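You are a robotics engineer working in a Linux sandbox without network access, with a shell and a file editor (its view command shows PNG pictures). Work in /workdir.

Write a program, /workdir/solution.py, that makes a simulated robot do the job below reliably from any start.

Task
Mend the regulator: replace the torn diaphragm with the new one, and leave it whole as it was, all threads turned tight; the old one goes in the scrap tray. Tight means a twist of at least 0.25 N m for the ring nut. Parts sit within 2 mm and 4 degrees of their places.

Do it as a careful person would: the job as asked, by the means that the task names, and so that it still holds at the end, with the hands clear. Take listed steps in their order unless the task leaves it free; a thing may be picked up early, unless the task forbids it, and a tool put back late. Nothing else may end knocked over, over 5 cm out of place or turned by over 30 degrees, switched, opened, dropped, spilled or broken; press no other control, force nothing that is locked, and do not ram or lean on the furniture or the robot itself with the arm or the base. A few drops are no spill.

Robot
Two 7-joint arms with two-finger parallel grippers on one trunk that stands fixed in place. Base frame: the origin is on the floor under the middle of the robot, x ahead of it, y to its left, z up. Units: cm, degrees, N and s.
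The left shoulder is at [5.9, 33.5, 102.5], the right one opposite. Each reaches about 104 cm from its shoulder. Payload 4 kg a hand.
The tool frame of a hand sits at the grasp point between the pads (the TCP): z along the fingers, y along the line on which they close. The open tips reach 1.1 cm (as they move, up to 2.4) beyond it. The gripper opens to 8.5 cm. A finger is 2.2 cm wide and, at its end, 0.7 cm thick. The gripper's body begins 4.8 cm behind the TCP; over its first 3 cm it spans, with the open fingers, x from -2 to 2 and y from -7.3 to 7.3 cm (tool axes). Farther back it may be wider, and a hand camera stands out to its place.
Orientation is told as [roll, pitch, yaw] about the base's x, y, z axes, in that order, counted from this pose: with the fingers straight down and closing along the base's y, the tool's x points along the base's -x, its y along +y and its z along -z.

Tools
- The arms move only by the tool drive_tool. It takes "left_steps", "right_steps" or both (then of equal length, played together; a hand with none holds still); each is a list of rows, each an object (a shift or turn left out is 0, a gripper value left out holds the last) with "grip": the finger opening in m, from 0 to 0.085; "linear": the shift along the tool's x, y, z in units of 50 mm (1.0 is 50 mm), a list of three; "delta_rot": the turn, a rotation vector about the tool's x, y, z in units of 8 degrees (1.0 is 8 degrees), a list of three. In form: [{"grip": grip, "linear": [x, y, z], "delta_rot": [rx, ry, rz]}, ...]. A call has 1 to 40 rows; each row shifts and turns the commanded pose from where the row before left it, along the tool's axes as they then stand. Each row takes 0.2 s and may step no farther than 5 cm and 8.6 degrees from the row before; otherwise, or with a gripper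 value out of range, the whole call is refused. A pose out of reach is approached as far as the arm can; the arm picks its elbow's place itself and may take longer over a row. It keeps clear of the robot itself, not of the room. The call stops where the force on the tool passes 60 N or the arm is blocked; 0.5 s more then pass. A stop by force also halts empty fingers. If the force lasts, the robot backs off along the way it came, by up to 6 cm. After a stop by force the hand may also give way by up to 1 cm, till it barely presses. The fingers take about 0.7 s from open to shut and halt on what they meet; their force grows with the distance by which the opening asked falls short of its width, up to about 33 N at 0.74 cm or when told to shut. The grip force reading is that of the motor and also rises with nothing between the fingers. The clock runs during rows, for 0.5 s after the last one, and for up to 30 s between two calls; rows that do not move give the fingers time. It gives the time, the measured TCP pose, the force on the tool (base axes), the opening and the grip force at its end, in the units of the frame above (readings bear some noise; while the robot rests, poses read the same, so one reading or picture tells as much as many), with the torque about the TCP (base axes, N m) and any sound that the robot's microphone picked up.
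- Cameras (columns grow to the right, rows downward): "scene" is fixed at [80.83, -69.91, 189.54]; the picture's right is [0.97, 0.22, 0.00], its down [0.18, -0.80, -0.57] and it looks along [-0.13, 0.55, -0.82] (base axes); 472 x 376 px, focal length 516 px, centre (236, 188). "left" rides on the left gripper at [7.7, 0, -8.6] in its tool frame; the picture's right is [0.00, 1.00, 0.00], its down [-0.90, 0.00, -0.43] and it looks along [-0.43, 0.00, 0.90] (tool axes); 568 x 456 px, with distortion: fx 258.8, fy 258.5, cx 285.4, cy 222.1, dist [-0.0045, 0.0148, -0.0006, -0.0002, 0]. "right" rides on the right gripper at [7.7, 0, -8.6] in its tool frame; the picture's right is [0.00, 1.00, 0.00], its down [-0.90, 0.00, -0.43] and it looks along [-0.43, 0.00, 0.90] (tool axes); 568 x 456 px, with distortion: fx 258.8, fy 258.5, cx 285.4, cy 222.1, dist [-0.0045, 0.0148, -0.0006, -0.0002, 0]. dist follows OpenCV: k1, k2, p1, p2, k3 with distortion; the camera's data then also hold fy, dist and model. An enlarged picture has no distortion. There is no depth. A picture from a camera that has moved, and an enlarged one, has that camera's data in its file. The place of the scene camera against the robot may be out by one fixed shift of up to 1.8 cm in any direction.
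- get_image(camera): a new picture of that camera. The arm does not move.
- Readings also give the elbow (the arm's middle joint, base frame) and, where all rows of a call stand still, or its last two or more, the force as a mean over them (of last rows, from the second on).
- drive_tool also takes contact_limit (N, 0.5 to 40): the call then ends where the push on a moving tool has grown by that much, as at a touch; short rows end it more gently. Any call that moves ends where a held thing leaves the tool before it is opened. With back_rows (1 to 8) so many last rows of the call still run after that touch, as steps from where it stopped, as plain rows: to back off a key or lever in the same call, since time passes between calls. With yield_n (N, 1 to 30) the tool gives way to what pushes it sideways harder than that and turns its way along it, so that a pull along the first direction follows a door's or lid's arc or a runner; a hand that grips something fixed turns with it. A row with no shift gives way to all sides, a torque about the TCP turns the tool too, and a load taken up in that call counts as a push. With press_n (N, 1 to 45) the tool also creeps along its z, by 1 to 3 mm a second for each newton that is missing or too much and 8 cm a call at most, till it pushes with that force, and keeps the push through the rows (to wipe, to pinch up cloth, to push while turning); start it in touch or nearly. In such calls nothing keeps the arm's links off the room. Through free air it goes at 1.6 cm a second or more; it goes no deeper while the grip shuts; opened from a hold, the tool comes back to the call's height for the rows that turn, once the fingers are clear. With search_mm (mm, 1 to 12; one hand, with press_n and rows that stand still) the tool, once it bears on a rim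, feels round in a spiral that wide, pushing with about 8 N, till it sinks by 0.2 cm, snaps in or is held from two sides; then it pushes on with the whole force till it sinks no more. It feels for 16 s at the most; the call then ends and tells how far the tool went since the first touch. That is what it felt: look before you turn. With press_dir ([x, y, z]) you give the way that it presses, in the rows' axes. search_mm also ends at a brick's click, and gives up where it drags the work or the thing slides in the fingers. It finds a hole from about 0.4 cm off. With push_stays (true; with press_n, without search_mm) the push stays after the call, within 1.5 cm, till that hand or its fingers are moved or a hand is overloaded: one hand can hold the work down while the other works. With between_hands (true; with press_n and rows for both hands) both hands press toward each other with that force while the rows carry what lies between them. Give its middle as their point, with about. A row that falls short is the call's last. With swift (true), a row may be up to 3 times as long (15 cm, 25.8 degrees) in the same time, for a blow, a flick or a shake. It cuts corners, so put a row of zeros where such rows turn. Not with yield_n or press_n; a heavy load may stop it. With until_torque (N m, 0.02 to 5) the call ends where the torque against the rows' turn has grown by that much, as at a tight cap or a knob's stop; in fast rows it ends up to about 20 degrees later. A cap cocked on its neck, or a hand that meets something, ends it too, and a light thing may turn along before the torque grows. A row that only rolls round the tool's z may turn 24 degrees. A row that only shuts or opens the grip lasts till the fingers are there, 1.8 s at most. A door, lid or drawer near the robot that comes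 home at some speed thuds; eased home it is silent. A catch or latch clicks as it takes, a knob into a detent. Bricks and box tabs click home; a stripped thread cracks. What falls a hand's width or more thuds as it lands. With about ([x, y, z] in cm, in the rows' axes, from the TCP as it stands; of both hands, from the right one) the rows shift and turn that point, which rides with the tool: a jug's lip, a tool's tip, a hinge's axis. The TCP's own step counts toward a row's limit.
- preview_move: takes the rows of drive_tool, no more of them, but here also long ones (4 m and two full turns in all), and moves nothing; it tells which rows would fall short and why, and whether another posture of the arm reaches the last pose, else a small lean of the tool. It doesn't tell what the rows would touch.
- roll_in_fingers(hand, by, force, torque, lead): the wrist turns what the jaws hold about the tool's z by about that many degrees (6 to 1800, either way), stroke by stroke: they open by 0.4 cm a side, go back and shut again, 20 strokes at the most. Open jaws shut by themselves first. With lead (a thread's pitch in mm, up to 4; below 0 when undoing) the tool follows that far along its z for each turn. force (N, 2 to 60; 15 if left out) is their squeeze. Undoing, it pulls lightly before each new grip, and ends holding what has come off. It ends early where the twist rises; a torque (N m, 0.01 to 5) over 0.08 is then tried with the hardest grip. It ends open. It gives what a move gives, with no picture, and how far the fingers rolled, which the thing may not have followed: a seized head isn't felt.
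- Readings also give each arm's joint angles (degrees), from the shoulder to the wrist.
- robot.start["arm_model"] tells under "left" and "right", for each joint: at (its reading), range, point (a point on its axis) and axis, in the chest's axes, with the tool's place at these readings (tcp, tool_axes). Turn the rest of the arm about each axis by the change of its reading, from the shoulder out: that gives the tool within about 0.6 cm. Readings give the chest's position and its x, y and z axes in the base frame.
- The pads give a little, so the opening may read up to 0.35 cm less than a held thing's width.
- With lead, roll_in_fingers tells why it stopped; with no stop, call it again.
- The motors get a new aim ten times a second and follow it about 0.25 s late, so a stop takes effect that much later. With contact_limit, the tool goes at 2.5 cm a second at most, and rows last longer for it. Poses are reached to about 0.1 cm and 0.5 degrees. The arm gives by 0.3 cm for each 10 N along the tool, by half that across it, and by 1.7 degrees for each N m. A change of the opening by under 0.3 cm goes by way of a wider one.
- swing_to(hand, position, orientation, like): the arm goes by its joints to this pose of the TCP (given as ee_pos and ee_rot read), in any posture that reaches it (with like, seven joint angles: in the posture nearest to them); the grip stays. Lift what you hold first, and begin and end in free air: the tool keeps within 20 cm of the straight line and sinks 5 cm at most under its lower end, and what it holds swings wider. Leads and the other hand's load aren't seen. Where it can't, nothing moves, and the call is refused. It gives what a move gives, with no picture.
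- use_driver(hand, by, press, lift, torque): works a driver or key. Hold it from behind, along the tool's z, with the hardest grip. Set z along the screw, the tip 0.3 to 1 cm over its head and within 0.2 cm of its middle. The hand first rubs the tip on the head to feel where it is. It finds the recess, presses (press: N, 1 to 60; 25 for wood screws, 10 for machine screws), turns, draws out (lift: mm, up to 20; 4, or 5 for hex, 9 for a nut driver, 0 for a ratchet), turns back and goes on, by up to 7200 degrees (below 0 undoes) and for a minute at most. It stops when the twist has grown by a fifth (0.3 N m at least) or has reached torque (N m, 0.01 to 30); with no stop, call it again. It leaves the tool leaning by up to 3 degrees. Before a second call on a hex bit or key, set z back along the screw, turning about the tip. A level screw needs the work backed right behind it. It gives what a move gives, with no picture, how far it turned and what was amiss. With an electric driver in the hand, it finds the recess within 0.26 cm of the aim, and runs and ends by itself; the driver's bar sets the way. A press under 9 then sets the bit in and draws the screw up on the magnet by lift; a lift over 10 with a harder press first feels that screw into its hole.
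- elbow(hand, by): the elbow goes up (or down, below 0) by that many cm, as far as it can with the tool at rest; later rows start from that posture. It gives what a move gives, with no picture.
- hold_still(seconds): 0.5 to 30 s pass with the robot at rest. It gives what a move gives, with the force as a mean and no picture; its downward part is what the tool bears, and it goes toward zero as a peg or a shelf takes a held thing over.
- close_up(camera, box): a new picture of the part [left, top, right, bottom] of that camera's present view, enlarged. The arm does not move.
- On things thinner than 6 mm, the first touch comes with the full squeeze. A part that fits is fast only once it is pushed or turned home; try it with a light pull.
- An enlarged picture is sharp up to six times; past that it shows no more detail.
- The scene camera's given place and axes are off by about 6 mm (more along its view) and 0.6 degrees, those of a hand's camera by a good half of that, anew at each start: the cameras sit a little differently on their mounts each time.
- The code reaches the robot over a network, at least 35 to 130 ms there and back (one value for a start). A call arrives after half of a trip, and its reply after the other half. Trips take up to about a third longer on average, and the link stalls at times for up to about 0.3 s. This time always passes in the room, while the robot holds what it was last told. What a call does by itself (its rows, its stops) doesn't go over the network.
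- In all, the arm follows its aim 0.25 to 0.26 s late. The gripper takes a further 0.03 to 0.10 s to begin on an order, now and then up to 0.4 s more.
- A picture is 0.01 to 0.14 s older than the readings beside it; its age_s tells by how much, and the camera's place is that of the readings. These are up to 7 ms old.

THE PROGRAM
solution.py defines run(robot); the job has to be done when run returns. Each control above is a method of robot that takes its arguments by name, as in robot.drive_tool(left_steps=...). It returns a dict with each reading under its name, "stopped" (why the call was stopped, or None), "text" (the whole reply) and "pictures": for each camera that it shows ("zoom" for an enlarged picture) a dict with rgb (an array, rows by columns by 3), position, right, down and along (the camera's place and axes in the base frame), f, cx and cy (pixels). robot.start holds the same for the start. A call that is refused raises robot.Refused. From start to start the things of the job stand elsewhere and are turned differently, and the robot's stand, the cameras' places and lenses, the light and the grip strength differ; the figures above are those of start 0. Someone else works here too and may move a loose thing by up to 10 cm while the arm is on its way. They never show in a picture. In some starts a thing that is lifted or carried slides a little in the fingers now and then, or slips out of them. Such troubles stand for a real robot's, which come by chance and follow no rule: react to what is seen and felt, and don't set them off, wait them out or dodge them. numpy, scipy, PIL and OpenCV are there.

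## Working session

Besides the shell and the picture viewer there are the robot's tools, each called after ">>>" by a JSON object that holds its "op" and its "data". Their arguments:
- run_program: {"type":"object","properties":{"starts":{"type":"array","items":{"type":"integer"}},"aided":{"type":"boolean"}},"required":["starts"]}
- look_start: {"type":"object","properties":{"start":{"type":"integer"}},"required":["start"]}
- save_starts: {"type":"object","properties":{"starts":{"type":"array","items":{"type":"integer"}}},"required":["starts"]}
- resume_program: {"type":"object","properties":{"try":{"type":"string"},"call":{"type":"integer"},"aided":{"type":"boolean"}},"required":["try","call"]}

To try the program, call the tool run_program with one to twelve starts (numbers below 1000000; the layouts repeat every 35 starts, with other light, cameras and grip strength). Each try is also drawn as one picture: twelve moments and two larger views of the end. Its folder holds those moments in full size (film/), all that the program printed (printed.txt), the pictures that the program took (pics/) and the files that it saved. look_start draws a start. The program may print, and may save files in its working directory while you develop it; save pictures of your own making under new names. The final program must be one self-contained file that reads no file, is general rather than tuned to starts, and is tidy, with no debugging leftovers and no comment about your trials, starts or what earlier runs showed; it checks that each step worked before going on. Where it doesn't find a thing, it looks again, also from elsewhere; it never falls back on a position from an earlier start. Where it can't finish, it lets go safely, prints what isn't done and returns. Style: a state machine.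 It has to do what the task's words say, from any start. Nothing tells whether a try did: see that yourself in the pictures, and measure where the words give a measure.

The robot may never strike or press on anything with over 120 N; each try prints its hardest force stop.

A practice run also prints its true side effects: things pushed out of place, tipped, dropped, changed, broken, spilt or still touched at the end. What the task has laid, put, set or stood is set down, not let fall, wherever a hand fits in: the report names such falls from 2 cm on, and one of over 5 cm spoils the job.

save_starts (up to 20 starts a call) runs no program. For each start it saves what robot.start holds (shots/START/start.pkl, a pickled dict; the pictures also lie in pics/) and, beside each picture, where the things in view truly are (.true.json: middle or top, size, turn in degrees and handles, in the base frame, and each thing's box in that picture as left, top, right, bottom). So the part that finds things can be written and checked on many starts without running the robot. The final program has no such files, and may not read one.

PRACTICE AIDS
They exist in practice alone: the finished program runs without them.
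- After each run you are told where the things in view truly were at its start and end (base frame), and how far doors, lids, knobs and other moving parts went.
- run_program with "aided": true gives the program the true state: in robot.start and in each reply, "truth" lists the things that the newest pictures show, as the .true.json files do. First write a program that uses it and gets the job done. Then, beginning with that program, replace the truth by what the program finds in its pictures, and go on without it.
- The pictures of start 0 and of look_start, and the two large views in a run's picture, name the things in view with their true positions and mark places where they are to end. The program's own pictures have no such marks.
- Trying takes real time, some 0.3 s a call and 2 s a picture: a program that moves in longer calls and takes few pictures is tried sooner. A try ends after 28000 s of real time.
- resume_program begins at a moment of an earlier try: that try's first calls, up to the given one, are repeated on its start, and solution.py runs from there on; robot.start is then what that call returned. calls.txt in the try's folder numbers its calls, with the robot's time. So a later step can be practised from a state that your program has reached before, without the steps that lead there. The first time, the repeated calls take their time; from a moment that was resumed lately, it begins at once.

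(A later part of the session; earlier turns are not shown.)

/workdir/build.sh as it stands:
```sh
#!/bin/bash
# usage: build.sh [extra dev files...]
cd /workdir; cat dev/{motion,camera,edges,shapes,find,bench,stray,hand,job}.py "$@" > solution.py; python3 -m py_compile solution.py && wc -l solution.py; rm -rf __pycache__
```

```bash
cd /workdir && cat dev/bench.py dev/stray.py dev/shapes.py
```

```text
# ---------------------------------------------------------------- what is known of the bench

SEAT_HEIGHT = 5.5       # of the diaphragm's seat over the table
NUT_TIGHT = 5.4         # of the nut's underside when it is screwed home
THREAD_LENGTH, THREAD_PITCH = 0.6, 0.2


class Grip(NamedTuple):
    """A way to hold a part: the tips go `depth` past the point of its axis at `height`."""
    width: float
    height: float
    depth: float


@dataclass(eq=False)
class Part:
    """A loose part. Its pose is None while nobody knows where it is."""
    name: str
    shape: Shape
    colour: str
    fitted_height: float  # of its underside over the table, when put into the regulator
    grips: tuple
    topples: float        # let go with up to this tilt, it falls on its feet
    lying_tilt: float
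    pose: Pose = None
    last_seen: np.ndarray = None

    @property
    def release_tilts(self):
        """The tilts with which it may be let go, best first; laid down, it takes a second round."""
        return [*np.linspace(0.0, self.topples, 2 + int(self.topples // 12)),
                self.lying_tilt, -self.lying_tilt]

    @property
    def body(self):
        return Body(self.shape, self.pose)

    @property
    def middle(self):
        return self.pose.at(self.shape.height / 2)


class Bench:
    """The regulator, its parts and what stands round them."""

    def __init__(self):
        stem, rim = Grip(1.19, 1.6, 0.53), Grip(4.15, 0.2, 0.9)
        self.nut = Part("ring nut", NUT, "brass", NUT_TIGHT + THREAD_LENGTH,
                        (Grip(5.68, 0.8, 0.55),), 50.0, 85.0)
        self.bonnet = Part("bonnet", BONNET, "brass", SEAT_HEIGHT + 0.4,
                           (Grip(2.97, 2.7, 0.7),), 15.0, 100.0)
        self.spring = Part("spring", SPRING, "coiled", SEAT_HEIGHT + 0.6,
                           (Grip(1.95, 1.9, 0.6),), 5.0, 90.0)
        self.new = Part("new diaphragm", DISC, "orange", SEAT_HEIGHT,
                        (stem, rim), 50.0, 130.0)
        self.old = Part("torn diaphragm", TORN, "dull", SEAT_HEIGHT,
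                        (stem, rim), 140.0, 130.0)
        self.whole = [self.new, self.spring, self.bonnet, self.nut]
        self.parts = [*self.whole, self.old]
        self.stack = []  # the parts in the regulator, from the bottom up
        self.foot = self.yaw = self.tray = self.board = self.map = None

    @property
    def table(self):
        return self.foot[2]

    def fitted_pose(self, part):
        return Pose(self.foot + UP * part.fitted_height)

    def put_in(self, part):
        part.pose = self.fitted_pose(part)
        self.stack.append(part)

    def lift_out(self, part):
        if part in self.stack:
            self.stack.remove(part)
        part.pose = None

    def lose(self, part, point):
        self.lift_out(part)
        part.last_seen = point

    def top(self):
        """The height of the regulator with the parts that are in it."""
        return max([self.table + SEAT_HEIGHT + NECK.height]
                   + [part.pose.base[2] + part.shape.height for part in self.stack])

    def stands_free(self, part):
        """Whether the part is upright on the table, with nothing right beside it."""
        if part.pose.tilt > 4.0 or abs(part.pose.base[2] - self.table) > 0.3:
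            return False
        rim = part.body.hulls()[0] + UP * 0.3
        return all(solid.distance(rim).min() > 0.3 for solid, _ in self.obstacles(part))

    def in_tray(self, part):
        return self.tray is not None and self.tray.distance(flat(part.middle)
                                                            + UP * self.tray.middle[2]) < -0.5

    def housing(self):
        """The regulator's body with its ports."""
        return [Body(NECK, Pose(self.foot + UP * SEAT_HEIGHT)),
                standing_box(self.foot, self.yaw, 2.6, 2.2, 4.4),
                Body(PORTS, Pose(self.foot + UP * 2.8, towards(self.yaw)))]

    def plate(self, height=0.6):
        return standing_box(self.foot, self.yaw, 6.5, 3.8, height)

    def bodies(self, without=None):
        return [part.body for part in self.parts if part.pose and part is not without]

    def obstacles(self, without=None):
        """The solids on the table, each with the berth that it is given."""
        solids = [(self.board, 2.5)] if self.board else []
        if self.yaw is None:
            return solids
        solids += [*zip(self.housing(), (0.1, 0.5, 0.5)), (self.plate(1.0), 0.2)]
        solids += [(part.body, 0.05 if part in self.stack else 0.9)
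                   for part in self.parts if part.pose and part is not without]
        if self.tray:
            middle, axes, half = self.tray
            solids.append((standing_box(middle - UP * half[2], bearing(axes[:, 0]), *half[:2],
                                        TRAY_FLOOR), 0.1))
            for way, side in product(np.eye(3)[:2], (-1, 1)):
                solids.append((Box(middle + axes @ (side * way * (half - 0.15)), axes,
                                   np.where(way, 0.15, half)), 0.9))
        return solids

    def room(self, points, without=None, care=1.0):
        """How far each point keeps outside the berths of the table and of all that is on it."""
        return np.min([points[..., 2] - self.table - 0.12 * care]
                      + [solid.distance(points) - care * berth
                         for solid, berth in self.obstacles(without)], 0)

    def occluders(self, without=None):
        """The round things that may hide a part's edges."""
        return [solid for solid in self.housing() if isinstance(solid, Body)] + self.bodies(without)

    def explained(self, view, without=None, point=None):
        """The pixels that show the hand, the housing, the leaflet or a part whose place is known.

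        Given a point, the grey housing is left out where it lies behind a coloured part there.
        """
        solids = self.housing() + self.bodies(without) + ([self.board] if self.board else [])
        if point is not None and without.colour in view.colours and point[2] > self.table + SEAT_HEIGHT:
            solids = solids[2:]
        return view.hidden | view.cover([hull for solid in solids for hull in solid.hulls(0.15)])

    def exposure(self):
        """For each degree round the regulator: how readily a part would roll off the table there."""
        reach = np.arange(8.0, 46.0)
        rays = self.foot + reach[:, None] * np.array([towards(turn) for turn in range(360)])[:, None]
        walled = np.zeros(rays.shape[:2], bool)
        for wall in filter(None, (self.board, self.tray)):
            walled |= (wall.distance(rays + UP) < 1.5) & (self.map.at(self.map.bare_radius, rays) == 0)
        off = ~self.map.holds(rays) & ~np.logical_or.accumulate(walled, 1)
        return gaussian_filter1d(0.3 * ~walled.any(1) + off.mean(1), 25.0, mode="wrap")

    def free_spots(self, part, reachable):
        """Roomy places on the bare table near the regulator, on its sheltered side if may be."""
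        points = self.map.points[::2, ::2].reshape(-1, 3)
        room = np.min([self.map.at(self.map.bare_radius, points)]
                      + [solid.distance(points + UP * 0.3) for solid, _ in self.obstacles(part)], 0)
        room -= part.shape.radius
        way = points - self.foot
        turn = np.degrees(np.arctan2(way[:, 1], way[:, 0])).astype(int)
        cost = (np.linalg.norm(way, axis=1) + 2.0 * np.maximum(4.0 - room, 0.0)
                + np.maximum(10.0 - self.map.at(self.map.to_edge, points), 0.0)
                + 30.0 * self.exposure()[turn])
        cost[(room < 1.8) | ~reachable(points)] = np.inf
        spots = []
        while len(spots) < 20 and np.isfinite(cost.min()):
            spots.append(points[cost.argmin()])
            cost[np.linalg.norm(points - spots[-1], axis=1) < 2.0 + 0.3 * len(spots)] = np.inf
        return spots

    def surroundings(self):
        """Points on the table round the regulator, the nearest first."""
        points = [self.foot + radius * towards(self.yaw + turn)
                  for radius, step in ((18.0, 90), (36.0, 45)) for turn in range(0, 360, step)]
        return [self.foot] + [point for point in points if self.map.holds(point)
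                              and not (self.board and self.board.distance(point) < 2.0)]

    def stray_points(self, part, views):
        """Where something of the part's colour shows that is not accounted for, the likeliest first."""
        seen = []
        for view in views:
            scale = view.f / (view.position[2] - self.table)
            mask = part_mask(view, part.colour, scale, self.explained(view, part))
            seen += [outline_box(points)[0] for points in blobs(view, mask, self.table + 0.5, 2.0, 45.0)]
        seen = [point for point in seen if self.map.holds(point)]
        return sorted(seen, key=lambda point: span(point - part.last_seen) / 100.0
                      - sum(span(point - other) < 2.0 for other in seen))


# ---------------------------------------------------------------- parts that have gone astray

def part_mask(view, colour, scale, unknown):
    """The pixels that may show a part. Coils show by their texture, dull rubber by its shade too."""
    def disc(size):
        return cv2.getStructuringElement(cv2.MORPH_ELLIPSE, (int(size * scale) | 1,) * 2)
    if colour in view.colours:
        mask, thinnest = view.colours[colour], 0.25
    else:
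        light = np.log(cv2.GaussianBlur(view.rgb.mean(2), (0, 0), 0.02 * scale + 0.3) + 20.0)
        mask, thinnest = np.hypot(*np.gradient(light)) * scale > 0.8, 1.0
        if colour == "dull":
            mask |= light < cv2.morphologyEx(light, cv2.MORPH_CLOSE, np.ones(disc(5.5).shape)) - 0.3
        mask &= ~(view.colours["red"] | view.colours["blue"])
    mask = cv2.morphologyEx((mask & ~unknown).astype(np.uint8), cv2.MORPH_CLOSE, disc(0.35))
    for contour in cv2.findContours(mask, cv2.RETR_CCOMP, cv2.CHAIN_APPROX_NONE)[0]:
        if cv2.contourArea(contour) < 16.0 * scale ** 2:
            cv2.drawContours(mask, [contour], -1, 1, -1)
    return cv2.morphologyEx(mask, cv2.MORPH_OPEN, disc(thinnest)) > 0


def patch_near(view, mask, point):
    """The convex outline, filled, of the patch of the mask that is large and near the point."""
    scale = view.scale(point)
    joined = cv2.dilate(mask.astype(np.uint8), np.ones((int(0.5 * scale) | 1,) * 2))
    count, labels, stats, centres = cv2.connectedComponentsWithStats(joined)
    if count < 2:
        return None
    off = np.linalg.norm(centres[1:] - view.project(point), axis=1) / scale
    label = 1 + np.argmax(stats[1:, cv2.CC_STAT_AREA] / (4.0 + off ** 2))
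    outline = cv2.convexHull(np.argwhere(mask & (labels == label))[:, ::-1].astype(np.int32))
    return cv2.fillConvexPoly(np.zeros(mask.shape, np.uint8), outline, 1) > 0


def poses_by_outline(part, views, unknowns, point):
    """Poses at which a part's outline covers what shows near the point, each with its overlap."""
    overlaps, across, pulls = [], np.zeros((3, 3)), np.zeros(3)
    for view, unknown in zip(views, unknowns):
        patch = patch_near(view, part_mask(view, part.colour, view.scale(point), unknown), point)
        if patch is not None:
            overlaps.append(Overlap(view, patch, unknown, point, 12.0))
            ray = view.ray(np.argwhere(patch).mean(0)[::-1])
            across += np.eye(3) - np.outer(ray, ray)
            pulls += view.position - ray * (ray @ view.position)
    if len(overlaps) < 2:
        return []
    middle = np.linalg.solve(across + 1e-3 * np.eye(3), pulls + 1e-3 * point)
    shape = Shape(part.shape.tiers[:1], ()) if part.colour == "orange" else part.shape

    def pose(axis, x):
        axis = Pose(middle, axis).frame @ turned([x[3], x[4], 0.0]) @ UP
        return Pose(middle + x[:3] - axis * shape.height / 2, axis)

    def cover(axis, x):
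        corners = np.vstack(Body(shape, pose(axis, x)).hulls(0.06))
        return np.mean([overlap([corners]) for overlap in overlaps])
    axes = [UP, -UP] + [turned(tilt * towards(turn)) @ UP
                        for tilt in (40, 90, 135) for turn in range(0, 360, 45)]
    found = []
    for axis in sorted(axes, key=lambda axis: -cover(axis, np.zeros(5)))[:4]:
        x, fit = climb(lambda x: cover(axis, x), [0.4, 0.4, 0.6, 12.0, 12.0])
        found.append((pose(axis, x), fit))
    return sorted(found, key=lambda item: -item[1])


def upended(pose, height):
    return Pose(pose.at(height), -pose.axis)


def seat_is_empty(bench, views):
    """Whether the brass ring at the bottom of the regulator's neck shows."""
    ring = bench.foot + [0.39 * towards(turn) + UP * (SEAT_HEIGHT + 0.1) for turn in range(0, 360, 15)]
    return any(np.mean(view.lookup(view.colours["brass"], view.project(ring))) > 0.4 for view in views)


def locate(bench, part, views, point):
    """The pose of a part that lies any way up near the point, or None if it is not there."""
    unknowns = [bench.explained(view, part, point) for view in views]
    outlines = [item for item in poses_by_outline(part, views, unknowns, point) if item[1] > 0.55]
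    seeds = []
    if part is not bench.spring:
        thickness = part.shape.tiers[0][1] if part is bench.new else part.shape.height
        seeds = [(pose, 0.25 * np.eye(3)) for found, _ in outlines[:2]
                 for pose in (found, upended(found, thickness))]
    if span(point - bench.foot) < 1.0 and not (part.fitted_height == SEAT_HEIGHT and seat_is_empty(bench, views)):
        home = bench.fitted_pose(part)
        seeds.append((home, 0.1 * np.eye(3)))
        if part is not bench.spring:
            seeds.append((Pose(home.at(1.5)), np.diag([0.4, 0.4, 1.5])))
    fits = [fit_shape(views, part.shape, seed, shifts, 7.0 * seed.frame.T[:2], bench.occluders(part))
            for seed, shifts in seeds]
    pose, agreement = max(fits, key=lambda item: item[1], default=(None, 0.0))
    if agreement > 0.5:
        return pose
    if outlines and outlines[0][1] > 0.7:
        pose = outlines[0][0]
        return upended(pose, part.shape.height) if part is bench.spring and pose.tilt > 90 else pose
    return None


NUT = Shape(tiers=((0.0, 1.3, 2.5, 2.73), (1.3, 1.58, 1.64, 2.73)),
            rings=((2.785, 1.62, 0.0, 0), (2.825, 0.1, 0.0, 1), (1.57, 1.625, 0.0, 0)))
BONNET = Shape(tiers=((0.0, 0.68, 0.0, 2.04), (0.68, 4.12, 0.0, 1.43), (4.12, 4.44, 0.0, 1.2),
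                      (4.44, 4.6, 0.0, 0.62)),
               rings=((2.11, 0.44, 0.0, 1), (2.075, 0.72, 0.0, 0), (1.465, 4.15, 0.0, 0),
                      (1.247, 4.47, 0.0, 0), (0.673, 4.635, 0.0, -1)),
               walls=((1.48, 1.0, 3.7, 0),))
SPRING = Shape(tiers=((0.0, 2.9, 0.74, 0.9), (2.9, 3.4, 0.8, 0.84)),
               rings=((0.835, 3.04, 0.12, 0), (0.835, 3.04, -0.12, 0), (0.835, 0.25, 0.12, 0)),
               walls=((0.955, 0.4, 2.8, 0),))
DISC = Shape(tiers=((0.0, 0.35, 0.0, 2.02), (0.35, 0.49, 0.0, 1.28), (0.49, 2.2, 0.0, 0.54)),
             rings=((2.06, 0.385, 0.0, 1), (1.33, 0.52, 0.0, -1), (0.49, 2.17, 0.1, 0)))
TORN = Shape(DISC.tiers, tuple(ring[:3] + (0,) for ring in DISC.rings))
NECK = Shape(tiers=((-1.5, 0.88, 2.24, 2.42),), rings=((2.34, 0.92, 0.0, 0), (2.2, 0.92, 0.0, 0)))
SEAT = Shape(NECK.tiers, NECK.rings + ((1.285, 0.1, 0.0, 0), (0.53, 0.1, 0.0, 1),
                                       (0.243, 0.1, 0.0, -1)))
WHOLE_TOP = NUT.with_part(BONNET, 0.5)
PORTS = Shape(tiers=((-6.1, 6.1, 0.0, 1.25),), rings=())
```

```bash
cd /workdir && cat dev/edges.py dev/find.py
```

```text
# ---------------------------------------------------------------- round parts in pictures

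MOUNT_PLAY = np.array([0.3, 0.3, 0.3, 0.3, 0.3, 0.3])  # cm and degrees


@dataclass
class Pose:
    """Where a round part is: the middle of its underside and the way its axis points."""
    base: np.ndarray
    axis: np.ndarray = field(default_factory=UP.copy)

    @property
    def tilt(self):
        return angle(self.axis, UP)

    @property
    def frame(self):
        return turned(swing(UP, self.axis + [1e-9, 0.0, 0.0]))

    def at(self, height):
        return self.base + height * self.axis

    def seen_from(self, point, axes):
        """This pose in the frame of a tool."""
        return Pose((self.base - point) @ axes, self.axis @ axes)

    def carried_to(self, point, axes):
        """This pose, given in the frame of a tool, in the base frame."""
        return Pose(point + axes @ self.base, axes @ self.axis)


@dataclass(frozen=True)
class Shape:
    """A body of revolution.

    tiers: (bottom, top, inner radius, outer radius) of the solid that hides edges.
    rings: (radius, height, rounding, cue) of the circles that show as edges. The cue is 1 where
    the colour is warmer inside, -1 where it is warmer outside and 0 for any change of tone.
    walls: (radius, bottom, top, cue) of the cylinders whose flanks show.
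    """
    tiers: tuple
    rings: tuple
    walls: tuple = ()

    @property
    def height(self):
        return max(tier[1] for tier in self.tiers)

    @property
    def radius(self):
        return max(tier[3] for tier in self.tiers)

    def with_part(self, other, height):
        """This shape with another one standing `height` above its underside."""
        return Shape(
            self.tiers + tuple((a + height, b + height, i, o) for a, b, i, o in other.tiers),
            self.rings + tuple((r, z + height, t, cue) for r, z, t, cue in other.rings),
            self.walls + tuple((r, a + height, b + height, cue) for r, a, b, cue in other.walls))

    def contour(self, pose, eye):
        """Points on all edges as seen from `eye`, their outward normals and their cues."""
        side = unit(np.cross(pose.axis, eye - pose.base))
        front = np.cross(side, pose.axis)
        points, normals, cues = [], [], []
        for radius, height, rounding, cue in self.rings:
            turn = np.linspace(0, 2 * np.pi, 24 + int(24 * radius), endpoint=False)[:, None]
            out = front * np.cos(turn) + side * np.sin(turn)
            ring = pose.at(height) + radius * out
            normal = unit(np.cross(np.cross(pose.axis, out), ring - eye))
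            normal *= np.sign(np.sum(normal * out, 1, keepdims=True))
            points.append(ring + rounding * normal)
            normals.append(normal)
            cues += [cue] * len(ring)
        for radius, bottom, top, cue in self.walls:
            cosine = min(radius / max(front @ (eye - pose.base), 1e-6), 1.0)
            heights = np.linspace(bottom, top, 12)[:, None]
            for sign in (-1, 1):
                out = front * cosine + side * sign * np.sqrt(1 - cosine ** 2)
                points.append(pose.at(heights) + radius * out)
                normals.append(np.tile(out, (12, 1)))
                cues += [cue] * 12
        return np.vstack(points), np.vstack(normals), np.array(cues)

    def hides(self, pose, points, eye):
        """Which of the points lie behind the body."""
        path = (points[:, None] - pose.base
                + unit(eye - points)[:, None] * np.geomspace(0.08, 7.0, 45)[:, None])
        height = path @ pose.axis
        radius = np.linalg.norm(path - height[..., None] * pose.axis, axis=2)
        return np.any([(height > bottom) & (height < top) & (radius > inner) & (radius < outer)
                       for bottom, top, inner, outer in self.tiers], (0, 2))


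class Body(NamedTuple):
    """A shape at a pose."""
    shape: Shape
    pose: Pose

    def hulls(self, grow=0.0):
        turn = np.linspace(0, 2 * np.pi, 16, endpoint=False)
        circle = np.column_stack([np.cos(turn), np.sin(turn)]) @ self.pose.frame[:, :2].T
        return [np.vstack([self.pose.at(height) + (outer + grow) * circle
                           for height in (bottom - grow, top + grow)])
                for bottom, top, _, outer in self.shape.tiers]

    def distance(self, points):
        height = (points - self.pose.base) @ self.pose.axis
        radius = np.linalg.norm(points - self.pose.at(height[..., None]), axis=-1)
        return np.min([outside([np.maximum(bottom - height, height - top),
                                np.maximum(radius - outer, (inner or -outer) - radius)])
                       for bottom, top, inner, outer in self.shape.tiers], 0)


class Box(NamedTuple):
    """A box: its middle, its axes and half its sizes."""
    middle: np.ndarray
    axes: np.ndarray
    half: np.ndarray

    def hulls(self, grow=0.0):
        return [self.middle + (block(*[(-1, 1)] * 3) * (self.half + grow)) @ self.axes.T]

    def distance(self, points):
        return outside(np.moveaxis(np.abs((points - self.middle) @ self.axes) - self.half, -1, 0))


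def outside(excess):
    """The distance from a solid, given how far points lie beyond each of its bounds."""
    return np.linalg.norm(np.maximum(excess, 0.0), axis=0) + np.minimum(np.max(excess, 0), 0.0)


def standing_box(foot, yaw, half_length, half_width, height):
    return Box(foot + UP * height / 2, turned(UP * yaw), np.array([half_length, half_width, height / 2]))


def edge_strength(change, cues):
    """How much a change of tones along the outward normal looks like the edge that is sought."""
    return np.where(cues == 0, np.linalg.norm(change, axis=-1), -cues * change[..., 1])


class Tracer:
    """Follows the visible edges of a shape in one view."""

    def __init__(self, view, shape, pose, others):
        self.view, self.shape = view, shape
        points, normals, cues = shape.contour(pose, view.position)
        self.pixels = view.project(points)
        self.seen = view.inside(self.pixels, 4) & ~view.lookup(view.hidden, self.pixels)
        for body, place in [(shape, pose), *others]:
            self.seen &= ~body.hides(place, points, view.position)
        self.normals = unit(view.project(points + 0.01 * normals) - self.pixels)[self.seen]
        self.pixels, self.cues = self.pixels[self.seen], cues[self.seen, None]
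        self.scale = view.scale(pose.at(shape.height / 2))

    def travel(self, pose):
        """How far the edges move outward (cm) if the shape goes to this pose."""
        points = self.shape.contour(pose, self.view.position)[0][self.seen]
        return np.sum((self.view.project(points) - self.pixels) * self.normals, 1) / self.scale

    def best_shift(self, reach):
        """The edges' outward travel (cm) for the shift in the picture that fits them best."""
        step = max(0.04, reach / 18) * self.scale
        tones = cv2.GaussianBlur(self.view.tones, (0, 0), 0.6 * step)
        steps = np.arange(-reach * self.scale, reach * self.scale + step, step)
        shifts = np.stack(np.meshgrid(steps, steps), -1).reshape(-1, 2)
        pixels, normals = self.pixels[:, None] + shifts, step * self.normals[:, None]
        change = (self.view.lookup(tones, pixels + normals)
                  - self.view.lookup(tones, pixels - normals))
        score = np.tanh(edge_strength(change, self.cues) / 0.12).sum(0)
        return self.normals @ shifts[score.argmax()] / self.scale

    def match(self, reach):
        """For each point the outward distance (cm) to the nearest good edge, and its weight."""
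        count = max(int(reach * self.scale), 3) + 2
        steps = np.arange(-count, count + 1.0)
        line = self.pixels[:, None] + steps[:, None] * self.normals[:, None]
        tones = cv2.remap(self.view.tones, line.astype(np.float32), None, cv2.INTER_LINEAR,
                          borderMode=cv2.BORDER_REPLICATE)
        strength = edge_strength(tones[:, 2:] - tones[:, :-2], self.cues)
        before, middle, after = strength[:, :-2], strength[:, 1:-1], strength[:, 2:]
        worth = np.tanh(middle / 0.06) * ((middle > before) & (middle >= after) & (middle > 0.015))
        best = np.arange(len(line)), (worth * np.exp(-(steps[2:-2] / count) ** 2)).argmax(1)
        bend = np.minimum(before[best] - 2 * middle[best] + after[best], -1e-9)
        fine = np.clip(0.5 * (before[best] - after[best]) / bend, -0.5, 0.5)
        return (steps[2:-2][best[1]] + fine) / self.scale, worth[best]


def fit_shape(views, shape, guess, shifts, turns=(), others=(), mount=None):
    """Fit a shape to the edges in the views; gives its pose and the share of edges that agree.

    `shifts` (cm) and `turns` (degrees) are vectors: each a way in which the pose may differ from
    the guess, as long as the difference that is to be expected. If `mount` is given, the camera's
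    place on the hand is fitted as well and written into it.
    """
    shifts, turns = np.reshape(shifts, (-1, 3)), np.reshape(turns, (-1, 3))
    half, cut = shape.height / 2, [len(shifts), len(shifts) + len(turns)]

    def pose_of(x):
        shift, turn, play = np.split(x, cut)
        if mount is not None:
            mount[:] = MOUNT_PLAY * play
            for view in views:
                view.remount(mount)
        axis = turned(turn @ turns) @ guess.axis
        return Pose(guess.at(half) + shift @ shifts - half * axis, axis)

    x = np.zeros(cut[1] + (0 if mount is None else 6))
    widest = 2.0 * np.linalg.norm(shifts, axis=1).max() + (0.0 if mount is None else 0.6)
    for stage, reach in enumerate((widest, 0.25, 0.18, 0.13, 0.1, 0.07, 0.07, 0.07)):
        tracers = [Tracer(view, shape, pose_of(x), others) for view in views]
        tracers = [tracer for tracer in tracers if len(tracer.pixels) >= 20]
        if not tracers:
            return guess, 0.0
        if stage == 0:
            offset = np.concatenate([tracer.best_shift(reach) for tracer in tracers])
            worth, noise = np.ones_like(offset), 0.3
        else:
            offset, worth = np.hstack([tracer.match(reach) for tracer in tracers])
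            noise = reach / 3
        nudged = (pose_of(x + 0.01 * way) for way in np.eye(len(x)))
        slope = np.column_stack([np.concatenate([tracer.travel(pose) for tracer in tracers]) / 0.01
                                 for pose in nudged])
        step = np.zeros_like(x)
        for _ in range(6):
            weight = 0.3 * worth / (noise ** 2 + (offset - slope @ step) ** 2)
            step = np.linalg.solve(slope.T @ (slope * weight[:, None]) + np.eye(len(x)),
                                   slope.T @ (weight * offset) - x)
        x += step
    return pose_of(x), float(np.mean((np.abs(offset - slope @ step) < 0.035) & (worth > 0)))


# ---------------------------------------------------------------- finding things

TABLE_HEIGHTS = (56.0, 94.0)  # the range that is searched
WORK_RADIUS = 125.0
TRAY_HALF, TRAY_HEIGHT, TRAY_FLOOR = (5.95, 4.95), 2.5, 0.4
BOARD_LENGTH, BOARD_HEIGHT = 44.0, 27.0


def placed(points, origin, yaw):
    """Points given along and across a thing, in the base frame; origin and yaw may be arrays."""
    cos, sin = np.cos(np.radians(yaw))[..., None], np.sin(np.radians(yaw))[..., None]
    u, v, z = np.asarray(points, float).T
    return np.asarray(origin)[..., None, :] + np.stack(
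        [u * cos - v * sin, u * sin + v * cos, z + 0 * cos], -1)


def mirrored(points):
    return [(a * u, b * v, z) for u, v, z in points for a in (-1, 1) for b in (-1, 1)]


BRASS_POINTS = mirrored([(1.5, 1.5, 6.8), (0.7, 0.7, 8.0), (0.7, 0.7, 9.5), (5.2, 0.4, 2.8)])
PLATE_POINTS = mirrored([(4.0, 3.1, 0.6), (2.0, 3.4, 0.6), (5.8, 1.7, 0.6)])
BARE_POINTS = mirrored([(8.0, 3.0, 0.0), (6.5, 5.0, 0.0), (3.5, 5.0, 0.0)])


def find_regulator(views):
    """The foot of the regulator and how well it fits (up to 1).

    A print of it has the right colours too, but not the right depth, in two views least of all.
    """
    paints = [[cv2.GaussianBlur((view.colours[name] & ~view.hidden).astype(np.float32), (0, 0), 1.5)
               for name in ("brass", "blue")] for view in views]

    def score(guesses):
        total, count = 0.0, 0.0
        for view, (brass, blue) in zip(views, paints):
            top, plate, bare = (view.project(placed(points, guesses[:, :3], guesses[:, 3]))
                                for points in (BRASS_POINTS, PLATE_POINTS, BARE_POINTS))
            seen = np.mean(view.inside(top) & ~view.lookup(view.hidden, top), 1) > 0.7
            fit = (view.lookup(brass, top).mean(1) + view.lookup(blue + 0.3 * brass, plate).mean(1)
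                   - view.lookup(blue + brass, bare).mean(1)) / 2
            total, count = total + seen * fit, count + seen
        return total / np.maximum(count, min(len(views), 2))

    seeds = []
    for view, (brass, blue) in zip(views, paints):
        pixels = np.argwhere((brass > 0.8) & (cv2.dilate(blue, np.ones((31, 31))) > 0.6))[:, ::-1]
        pixels = pixels[::len(pixels) // 120 + 1]
        for height in np.arange(*TABLE_HEIGHTS, 2.0):
            feet = view.on_level(pixels, height + 7.0) - 7.0 * UP
            seeds += [np.column_stack([feet, np.full(len(feet), yaw)]) for yaw in range(0, 180, 20)]
    seeds = np.vstack(seeds)
    seeds = seeds[np.hypot(seeds[:, 0], seeds[:, 1]) < WORK_RADIUS]
    if not len(seeds):
        return np.zeros(3), 0.0
    scores = np.concatenate([score(part) for part in np.array_split(seeds, len(seeds) // 4000 + 1)])
    best, noise = seeds[np.argsort(-scores)[:200]], np.random.default_rng(0)
    for spread in np.geomspace(1.0, 0.1, 10):
        tries = np.vstack([best] + [best + spread * noise.normal(size=best.shape) * [1, 1, 1.5, 8]
                                    for _ in range(12)])
        best = tries[np.argsort(-score(tries))[:100]]
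    return best[0, :3], float(score(best[:1])[0])


def blobs(view, mask, height, smallest, largest):
    """The patches of a mask with an area in this range (cm^2), as points on a level."""
    count, labels, stats, centres = cv2.connectedComponentsWithStats(mask.astype(np.uint8))
    found = []
    for label in range(1, count):
        centre = view.on_level(centres[label], height)
        area = stats[label, cv2.CC_STAT_AREA] / view.scale(centre) ** 2
        if smallest < area < largest and span(centre) < WORK_RADIUS:
            found.append(view.on_level(np.argwhere(labels == label)[:, ::-1], height))
    return found


def outline_box(points):
    """Centre, length, width and bearing of the smallest level rectangle round the points."""
    (x, y), (length, width), yaw = cv2.minAreaRect(points[:, :2].astype(np.float32))
    if length < width:
        length, width, yaw = width, length, yaw + 90.0
    return np.array([x, y, points[0, 2]]), length, width, yaw


def plate_bearing(views, foot):
    """Which way the regulator's blue plate runs."""
    points = np.vstack([view.on_level(np.argwhere(view.colours["blue"] & ~view.hidden)[:, ::-1],
                                      foot[2] + 0.6) for view in views]) - foot
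    points = points[np.hypot(points[:, 0], points[:, 1]) < 8.5]
    return float(max(np.arange(0.0, 180.0, 0.5), key=lambda yaw: np.sum(np.clip(
        (np.array([6.5, 3.8]) - np.abs(points @ turned(UP * yaw))[:, :2]).min(1), -1.0, 0.3))))


class Overlap:
    """Tells how well the outline of some convex bodies covers a mask near a point (0 to 1)."""

    def __init__(self, view, mask, unknown, point, radius):
        self.view = view
        self.open = ~unknown & view.cover([point + block(*[(-radius, radius)] * 2, (0.0,))])
        self.mask = mask & self.open

    def __call__(self, hulls):
        cover = self.view.cover(hulls) & self.open
        return np.count_nonzero(cover & self.mask) / max(np.count_nonzero(cover | self.mask), 1)


def climb(score, steps):
    """The offsets with the best score, searched in shrinking steps."""
    best = np.zeros(len(steps))
    top = score(best)
    for size in (1.0, 0.5, 0.25, 0.125):
        better = True
        while better:
            better = False
            for step in size * np.vstack([np.diag(steps), -np.diag(steps)]):
                value = score(best + step)
                if value > top + 1e-4:
                    best, top, better = best + step, value, True
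    return best, top


def find_tray(view, table, unknown):
    """How well the scrap tray shows (0 to 1), and the box that it fills."""
    found = [(0.0, None)]
    for points in blobs(view, view.colours["red"] & ~unknown, table + TRAY_HEIGHT / 2, 45, 260):
        centre, _, _, yaw = outline_box(points)
        foot = flat(centre) + UP * table
        overlap = Overlap(view, view.colours["red"], unknown, centre, 11.0)
        for turn in (yaw, yaw + 90.0):
            def box(x, foot=foot, turn=turn):
                return standing_box(foot + flat(x), turn + x[2], *TRAY_HALF, TRAY_HEIGHT)
            best, fit = climb(lambda x: overlap(box(x).hulls()), [1.0, 1.0, 6.0])
            found.append((fit, box(best)))
    return max(found, key=lambda item: item[0])


def raised_points(views, table):
    """Points over the table, from details that show in two of the views."""
    sift, matcher = cv2.SIFT_create(contrastThreshold=0.02), cv2.BFMatcher()
    details = [(view, *sift.detectAndCompute(view.rgb, (~view.hidden).astype(np.uint8)))
               for view in views]
    points = [np.zeros((0, 3))]
    for (one, spots1, looks1), (two, spots2, looks2) in combinations(details, 2):
        if min(len(spots1), len(spots2)) < 5:
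            continue
        pairs = [a for a, b in matcher.knnMatch(looks1, looks2, 2) if a.distance < 0.85 * b.distance]
        if not pairs:
            continue
        ray1 = one.ray([spots1[pair.queryIdx].pt for pair in pairs])
        ray2 = two.ray([spots2[pair.trainIdx].pt for pair in pairs])
        normal, apart = np.cross(ray1, ray2), two.position - one.position
        sine = np.linalg.norm(normal, axis=1) + 1e-9
        depth = np.sum(np.cross(apart, ray2) * normal, 1) / sine ** 2
        good = (sine > 0.12) & (np.abs(normal @ apart) / sine < 0.25) & (depth > 10) & (depth < 80)
        points.append((one.position + depth[:, None] * ray1)[good])
    points = np.vstack(points)
    return points[(points[:, 2] > table + 1.5) & (points[:, 2] < table + 40.0)]


def find_board(points, table, regulator):
    """A box round the leaflet that stands by the work, or None."""
    points = points[np.linalg.norm((points - regulator)[:, :2], axis=1) > 9.0]
    if len(points) < 12:
        return None
    trios = points[np.random.default_rng(0).integers(len(points), size=(1500, 3))]
    normals = unit(np.cross(trios[:, 1] - trios[:, 0], trios[:, 2] - trios[:, 0]))
    near = np.abs(np.einsum("tpk,tk->tp", points - trios[:, :1], normals)) < 0.6
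    near &= ((np.abs(normals[:, 2]) < 0.7) & (np.linalg.norm(normals, axis=1) > 0.5))[:, None]
    face = points[near[near.sum(1).argmax()]]
    if len(face) < 12:
        return None
    middle = face.mean(0)
    normal = np.linalg.svd(face - middle, full_matrices=False)[2][2]
    normal *= np.sign(normal @ (regulator - middle))
    along = unit(np.cross(UP, normal))
    slope = np.cross(normal, along)
    first, last = np.percentile((face - middle) @ along, [2, 98])
    ends = np.array([min(first - 5.0, last - BOARD_LENGTH), max(last + 5.0, first + BOARD_LENGTH)])
    top = max(np.percentile(face[:, 2], 98) + 3.0, table + BOARD_HEIGHT)
    heights = (np.array([table - 1.0, top]) - middle[2]) / slope[2]
    return Box(middle + ends.mean() * along + heights.mean() * slope - 6.0 * normal,
               np.column_stack([along, slope, normal]),
               np.array([np.ptp(ends) / 2, np.ptp(heights) / 2, 6.0]))


class TableMap:
    """A grid over the table round the regulator: where it is bare, and where it ends."""

    STEP, COUNT = 0.5, 181

    def __init__(self, views, foot):
        steps = self.STEP * (np.arange(self.COUNT) - self.COUNT // 2)
        self.points = foot + np.stack(np.meshgrid(steps, steps, [0.0], indexing="ij"), -1)[:, :, 0]
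        near = np.linalg.norm(self.points - foot, axis=2) < 13.0
        seen, bare = np.zeros(near.shape), np.zeros(near.shape)
        for view in views:
            pixels = view.project(self.points)
            shown = view.inside(pixels) & ~view.lookup(view.hidden, pixels)
            smooth = cv2.erode((view.colours["grey"] & ~view.busy).astype(np.uint8), None)
            plain, light = shown & (view.lookup(smooth, pixels) > 0), view.lookup(view.rgb, pixels).mean(2)
            if np.any(plain & near):
                plain &= light > 0.75 * np.median(light[plain & near])
                labels = cv2.connectedComponents(plain.astype(np.uint8), connectivity=4)[1]
                bare += labels == np.bincount(labels[plain & near]).argmax()
                seen += shown
        sure = np.argwhere((bare > 0.75 * seen) | near)[:, ::-1].astype(np.int32)
        top = cv2.fillConvexPoly(np.zeros(near.shape, np.uint8), cv2.convexHull(sure), 1)
        self.bare_radius, self.to_edge = (
            self.STEP * cv2.distanceTransform(np.pad(mask, 1), cv2.DIST_L2, 5)[1:-1, 1:-1]
            for mask in (top * (bare > 0), top))

    def at(self, grid, points):
        """The values of a grid at these points; nought outside it."""
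        index = np.rint((points - self.points[0, 0])[..., :2] / self.STEP) + 1
        return np.pad(grid, 1)[tuple(np.moveaxis(index.clip(0, self.COUNT + 1).astype(int), -1, 0))]

    def holds(self, points):
        return self.at(self.to_edge, points) > 0
```

```bash
cd /workdir && cat dev/probe.py dev/droptest.py tmp/plan.py dev/tv.py dev/off.py tmp/t10.py; ls runs data
```

```text
# ---- development probe (not part of the final program)
import pickle, time, traceback
np.set_printoptions(precision=2, suppress=True, linewidth=200)
META=[]; TRUTH={}; JOB=[None]; TAG=['']
NAMES={'new diaphragm':'diaphragm'}
def _true(part):
    t=TRUTH.get(NAMES.get(part.name,part.name)); return t
_call=Link.call
def call(self,control,**k):
    r=_call(self,control,**k)
    for t in r.get('truth') or []:
        if 'centre' in t: TRUTH[t['name']]=t
    if control in('get_image','close_up'):
        pic=list(r['pictures'].values())[0]; J=JOB[0]; b=J.bench
        META.append(dict(tag=TAG[0],cam=k['camera'],pic={a:v for a,v in pic.items() if a!='rgb'},truth=r.get('truth'),
            mount=J.hand.camera.mount.copy() if J.hand else None,
            bench=dict(foot=b.foot,yaw=b.yaw,tray=b.tray and tuple(b.tray),board=b.board and tuple(b.board),poses={p.name:p.pose and (p.pose.base,p.pose.axis) for p in b.parts},stack=[p.name for p in b.stack]),
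            now={a:v for a,v in self.now.items() if a not in('pictures','truth','text','arm_model')}))
        pickle.dump(META,open('meta.pkl','wb'))
    elif control=='drive_tool':
        x=[l for l in r['text'].split('\n') if not l.startswith(('left_','right_','t:','chest','left joints','right joints')) and 'times; it has' not in l and 'as much as was asked' not in l and 'torque grew' not in l]
        if x: print('   !',r.get('t'),[l[:110] for l in x])
    return r
Link.call=call
_fit=fit_shape
def fit_shape(views,shape,guess,shifts,turns=(),others=(),mount=None):
    p,q=_fit(views,shape,guess,shifts,turns,others,mount)
    n={NUT:'ring nut',BONNET:'bonnet',SPRING:'spring',DISC:'diaphragm',TORN:'torn diaphragm',WHOLE_TOP:'ring nut'}.get(shape); t=TRUTH.get(n)
    e='' if not t or t['tilt']>3 else 'err %s'%(p.base-[*t['centre'][:2],t['foot_top_z'][0]])
    if VERBOSE or q<.6: print('    fit#%d'%len(META),n,len(views),'q %.2f'%q,'d',p.base-guess.base,'tilt %.1f'%p.tilt,e,'' if mount is None else mount)
    return p,q
_lower=Hand.lower
def lower(self,h,*a):
    r=_lower(self,h,*a)
    if VERBOSE or abs(r)>.3: print('    lower %.2f'%r)
    return r
Hand.lower=lower
_next=Job.next_step
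def next_step(self):
    s=_next(self); TAG[0]=s[0].name+' '+(s[1].name if s[1] else '')
    print('%.0f'%self.link.now['t'],TAG[0],end='\n' if VERBOSE else '; '); return s
Job.next_step=next_step
_drop=Job.drop
def drop(self,g,t):
    r=_drop(self,g,t)
    if VERBOSE: print('    drop',self.hand.side,r[0],'slant %.0f lean %.0f twist %.0f'%(self.hand.hold.slant,angle(r[1][:,2],-UP),self.hand.twist(*r)))
    return r
Job.drop=drop
VERBOSE=True
def run(robot):
    JOB[0]=Job(robot); t=time.process_time()
    try: JOB[0].run()
    except Exception: print(traceback.format_exc()[-1500:])
    print('cpu %.0f'%(time.process_time()-t))
_locate=locate
def locate(bench,part,views,point):
    t0=time.process_time(); p=_locate(bench,part,views,point); t=_true(part)
    META[-1]['locate']=(part.name,point); pickle.dump(META,open('meta.pkl','wb'))
    print('  LOCATE#%d'%len(META),part.name,'at',point,'->',None if p is None else (p.at(part.shape.height/2),'tilt %.0f'%p.tilt),'true',t and (t['centre'],t['tilt']),'%.1fs'%(time.process_time()-t0))
    return p


# ---- development only: lets parts go in mid-carry, to practise the recovery
RNG=np.random.default_rng(); DROPS=Counter(); PLAN=dict(PLAN) if 'PLAN' in globals() else {}
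_go=Hand.go
def go(self,poses,pace=3.0,grip=None,**o):
    h=self.hold
    if h and len(poses)>3 and abs(h.slant)<45 and self.held_pose().tilt<5 and DROPS[h.part.name]<PLAN.get(h.part.name,0) and self.aim[2]>80:
        DROPS[h.part.name]+=1
        near=[i for i,(p,a) in enumerate(poses) if 1.2<span(p-self.bench.foot)<5.5] or [len(poses)//2]
        k=int(RNG.choice(near))
        self.follow(poses[:k+1],pace); self.drive([(self.aim+unit(poses[-1][0]-self.aim)*.5*i,self.aim_axes) for i in (1,2)],h.width+1.5)
        print('  TESTDROP',h.part.name,self.aim-self.bench.foot); self.force(5); self.check_hold()
    return _go(self,poses,pace,grip,**o)
Hand.go=go
MOST_VISITS=14
VERBOSE=False
PLAN={'ring nut':2,'bonnet':2,'spring':2,'torn diaphragm':1,'new diaphragm':2}
import sys; sys.path.insert(0,'/workdir'); sys.path.insert(0,'/workdir/dev')
from data import *; from mont import mont
for _f in ['motion','camera','edges','shapes']+globals().get('MORE',[]): exec(compile(open(f'/workdir/dev/{_f}.py').read(),_f,'exec'))
np.set_printoptions(precision=2,suppress=True,linewidth=200)
def hand(m):
    if m['cam']=='scene': return None
    n=m['now']; s=m['cam']
    return np.array(n[s+'_ee_pos']),Rotation.from_euler('xyz',n[s+'_ee_rot'],degrees=True).as_matrix()@np.diag([-1.,1,-1]),n[s+'_finger_gap']
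CAMAX=np.column_stack([[0,1,0],[-.9032,0,-.4293],[-.4293,0,.9032]])
def view(m,mount=np.zeros(6)):
    pic=dict(m['pic'],rgb=rgb(m)); h=hand(m)
    if h is not None:
        A=h[1]@CAMAX; pic.update(position=h[0]+h[1]@[7.68,0,-8.6],right=A[:,0],down=A[:,1],along=A[:,2])
    return View(pic,mount,h)
def draw(v,items,others=(),crop=None,text=''):
    im=v.rgb[:,:,::-1].copy()
    cs,_=cv2.findContours(v.hidden.astype(np.uint8),cv2.RETR_LIST,cv2.CHAIN_APPROX_NONE); cv2.drawContours(im,cs,-1,(255,0,255),1)
    for sh,p in items:
        t=Tracer(v,sh,p,others)
        if len(t.pixels)==0: continue
        o,w=t.match(.07)
        for q,a,b in zip(t.pixels,o,w): cv2.circle(im,tuple(np.rint(q*8).astype(int)),9,(0,255,0) if b>0 and abs(a)<.035 else (255,0,0),-1,cv2.LINE_AA,3)
    if crop:
        c=np.rint(v.project(items[0][1].at(items[0][0].height/2))).astype(int); c=np.clip(c,crop,v.size-crop); im=im[c[1]-crop:c[1]+crop,c[0]-crop:c[0]+crop].copy()
    cv2.putText(im,text,(3,14),0,.45,(0,0,255),1)
    return im
RUNS=['018_start0','022_start1','022_start3','022_start5','022_start12','022_start14','022_start17','023_start2','023_start15']
def calib(M,show=None,use=None):
    V=[view(m) for m in M if m['tag']=='calibz']; t=[m['T']['bonnet'] for m in M if 'bonnet' in m['T']][0]; top=np.array([*t['centre'][:2],79.4])
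    if use: V=[V[i] for i in use]
    mo=np.zeros(6); p,q=fit_shape(V,WHOLE_TOP,Pose(top+[.2,-.2,.2]),.3*np.eye(3),mount=mo)
    if show is not None: show+=[draw(v,[(WHOLE_TOP,p)]) for v in V][:7]
    return mo,p.base+UP*5.2,q
def exact(c):
    if c[1]>40: return np.array([round(c[0]),44.,0])
    v=round((c[0]+c[1])/2**.5); return np.array([v+42,v-42,0])/2**.5
def truepose(t): return Pose(np.array([*t['centre'][:2],t['foot_top_z'][0]],float))
def mounts():
    f='/workdir/tmp/mounts.pkl'
    try: return pickle.load(open(f,'rb'))
    except Exception: pass
    D={r:calib(load(r))[:2] for r in RUNS}; pickle.dump(D,open(f,'wb')); return D
XY=np.eye(3)[:2]
SH={'ring nut':NUT,'bonnet':BONNET,'spring':SPRING,'diaphragm':DISC,'torn diaphragm':TORN}
def items(kinds,names):
    D=mounts(); out=[]
    for r in RUNS:
        M=load(r); cam=[m['cam'] for m in M if m['tag']=='calibz'][0]
        for m in M:
            for n in names:
                if m['cam']==cam and 'zoom' in m['file'] and any(m['tag'].startswith(k+' '+n) for k in kinds) and n in m['T']: out.append((r,m,n,D[r][0]))
    return out
def sheet(ims,cols,out='/workdir/tmp/a.png'):
    h=max(i.shape[0] for i in ims); w=max(i.shape[1] for i in ims)
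    S=np.zeros((h*-(-len(ims)//cols),w*cols,3),np.uint8)
    for k,i in enumerate(ims): S[k//cols*h:k//cols*h+i.shape[0],k%cols*w:k%cols*w+i.shape[1]]=i
    cv2.imwrite(out,S)
def bench_of(m):
    b=Bench(); d=m['bench']; b.foot,b.yaw=d['foot'],d['yaw']; b.tray=d['tray'] and Box(*d['tray']); b.board=d['board'] and Box(*d['board'])
    for p in b.parts: p.pose=d['poses'][p.name] and Pose(*d['poses'][p.name])
    b.stack=[p for n in d['stack'] for p in b.parts if p.name==n]
    return b
def survey_views(M):
    k=[i for i,m in enumerate(M) if not m['tag'].startswith('SURVEY')][0]
    return [view(m,M[k]['mount']) for m in M[:k] if m['cam']!='scene' and 'zoom' not in m['file']],bench_of(M[k])
# offline planner harness
MORE=['find','bench','stray','hand','job']; exec(open('/workdir/dev/tv.py').read())
import time
class Fake:
    Refused=RuntimeError
    def __init__(s,n): s.start=pickle.load(open(f'/workdir/shots/{n}/start.pkl','rb'))
def job_of(run):
    M=load(run); V,b=survey_views(M); b.map=TableMap(V,b.foot)
    J=Job(Fake(int(run.split('start')[1]))); J.bench=b
    for h in J.hands: h.bench=b
    J.hand=J.nearest_hand(b.foot); return J
def spots_for(J,part):
    main=J.nearest_hand(J.bench.foot)
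    return J.bench.free_spots(part, lambda points: main.spare_reach(points + UP * 14.0, tool_axes(0.0)) > 0)
def vjob(J,part):
    "plan + virtual execution"
    spots=spots_for(J,part); hand,g=J.plan(part,spots,part.release_tilts); hold=g.hold
    J.hand=hand; hand.hold=hold; hand.aim,hand.aim_axes=g.point,g.axes; J.bench.lift_out(part)
    goal,axes=J.drop(spots,part.release_tilts); hand.hold=None
    p=hold.pose.carried_to(hold.tool_point(goal,axes),axes)
    return hand,g,goal,axes,p
def plot(J,extra=()):
    b=J.bench; tm=b.map; im=np.dstack([(tm.to_edge>0)*120,np.clip(tm.bare_radius*15,0,140),(tm.bare_radius>0)*90]).astype(np.uint8)
    im[b.board.distance(tm.points)<0]//=2; im=cv2.resize(im[::-1,::-1],None,fx=3,fy=3,interpolation=0)
    px=lambda p:tuple(np.rint((271-(p-b.foot)[:2]*6)[::-1]).astype(int))
    for p,c in zip(b.parts,[(0,100,255),(255,255,255),(255,255,0),(0,255,255),(0,0,0)]):
        if p.pose: cv2.circle(im,px(p.pose.base),int(6*p.shape.radius),c,2)
    e=b.exposure()
    for t in range(0,360,5): cv2.circle(im,px(b.foot+towards(t)*40*e[t]),1,(0,0,255),-1)
    return im
exec(open('/workdir/dev/off.py').read()); ims=[]
for r in sys.argv[1:]:
    J=job_of(r); b=J.bench; t=time.time()
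    for part in (b.nut,b.bonnet,b.spring):
        hand,g,goal,axes,p=vjob(J,part); part.pose=Pose(goal)
        print(r,part.name,hand.side,(goal-b.foot)@turned(UP*b.yaw),'twist %.0f %.0f'%(hand.twist(g.point if 0 else b.foot,g.axes),hand.twist(goal,axes)),'%.1fs'%(time.time()-t))
    ims.append(plot(J))
sheet(ims,4)
data:
018_start0
022_start1
022_start12
022_start14
022_start17
022_start3
022_start5
023_start15
023_start2
025_start1
026_start0
026_start4
026_start6

runs:
002_start0
003_start0
004_start0
005_start0
006_start0
007_start0
008_start0
009_start0
010_start0
011_start0
012_start0
013_start0
014_start0
015_start0
016_start0
017_start0
018_start0
019_start0
020_start0
021_start0
022_start1
022_start12
022_start14
022_start17
022_start3
022_start5
023_start15
023_start2
024_start1
025_start1
026_start0
026_start4
026_start6
```

```bash
cd /workdir && export OMP_NUM_THREADS=1 && sed -i 's/hand,g,goal,axes,p=vjob/H,g,goal,axes,p=vjob/; s/hand\.side/H.side/; s/hand\.twist/H.twist/g' tmp/t10.py && python3 tmp/t10.py 025_start1 026_start0 026_start4 026_start6; ./build.sh
```

```text
025_start1 ring nut left [3. 9. 0.] twist -60 -69 0.1s
025_start1 bonnet left [10.  7.  0.] twist -0 -4 0.3s
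025_start1 spring left [-4.  8.  0.] twist -0 -12 0.4s
1865 solution.pyTraceback (most recent call last):
  File "/workdir/tmp/t10.py", line 5, in <module>
    H,g,goal,axes,p=vjob(J,part); part.pose=Pose(goal)
                    ~~~~^^^^^^^^
  File "<string>", line 17, in vjob
  File "job", line 144, in plan
  File "job", line 139, in <lambda>
  File "hand", line 99, in grasps
AttributeError: 'NoneType' object has no attribute 'frame'
```

>>> {"op": "run_program", "data": {"starts": [3]}}

```text
start 3: the program ran to its end; ended at 527 s after 283 calls; force stops 0; side effects: none; picture: runs/027_start3/film.png
truly, at the start (base frame, cm): diaphragm middle [59.1, 16.6, 75.1], turned -38.0 degrees; bonnet middle [64.3, 4.9, 82.3], turned -45.0 degrees; ring nut middle [64.3, 4.9, 80.2], turned -45.0 degrees; scrap tray top [75.5, -19.1, 74.4], turned 47.0 degrees
truly, at the end (base frame, cm): diaphragm middle [64.3, 4.9, 80.7], turned -37.0 degrees; bonnet middle [64.3, 4.9, 82.3], turned -51.0 degrees; ring nut middle [64.3, 4.9, 80.2], turned -39.0 degrees; torn diaphragm middle [75.5, -19.1, 75.5], turned -46.0 degrees; scrap tray top [75.5, -19.1, 74.4], turned 47.0 degrees
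truly, parts that move: brown kit box inner wall turns from 90 (shut) to 0 (open) degrees: 0 at the start, 0 to 0 on the way, 0 at the end; brown kit box right front ear turns from 90 (shut) to 0 (open) degrees: -0 at the start, -0 to -0 on the way, -0 at the end; brown kit box front wall turns from 90 (shut) to 0 (open) degrees: -0 at the start, -0 to -0 on the way, -0 at the end
LAY_ASIDE: the ring nut is not in the fingers
LAY_ASIDE: the ring nut is not in the fingers
FIT: the ring nut is not in the fingers
The regulator is mended.
```

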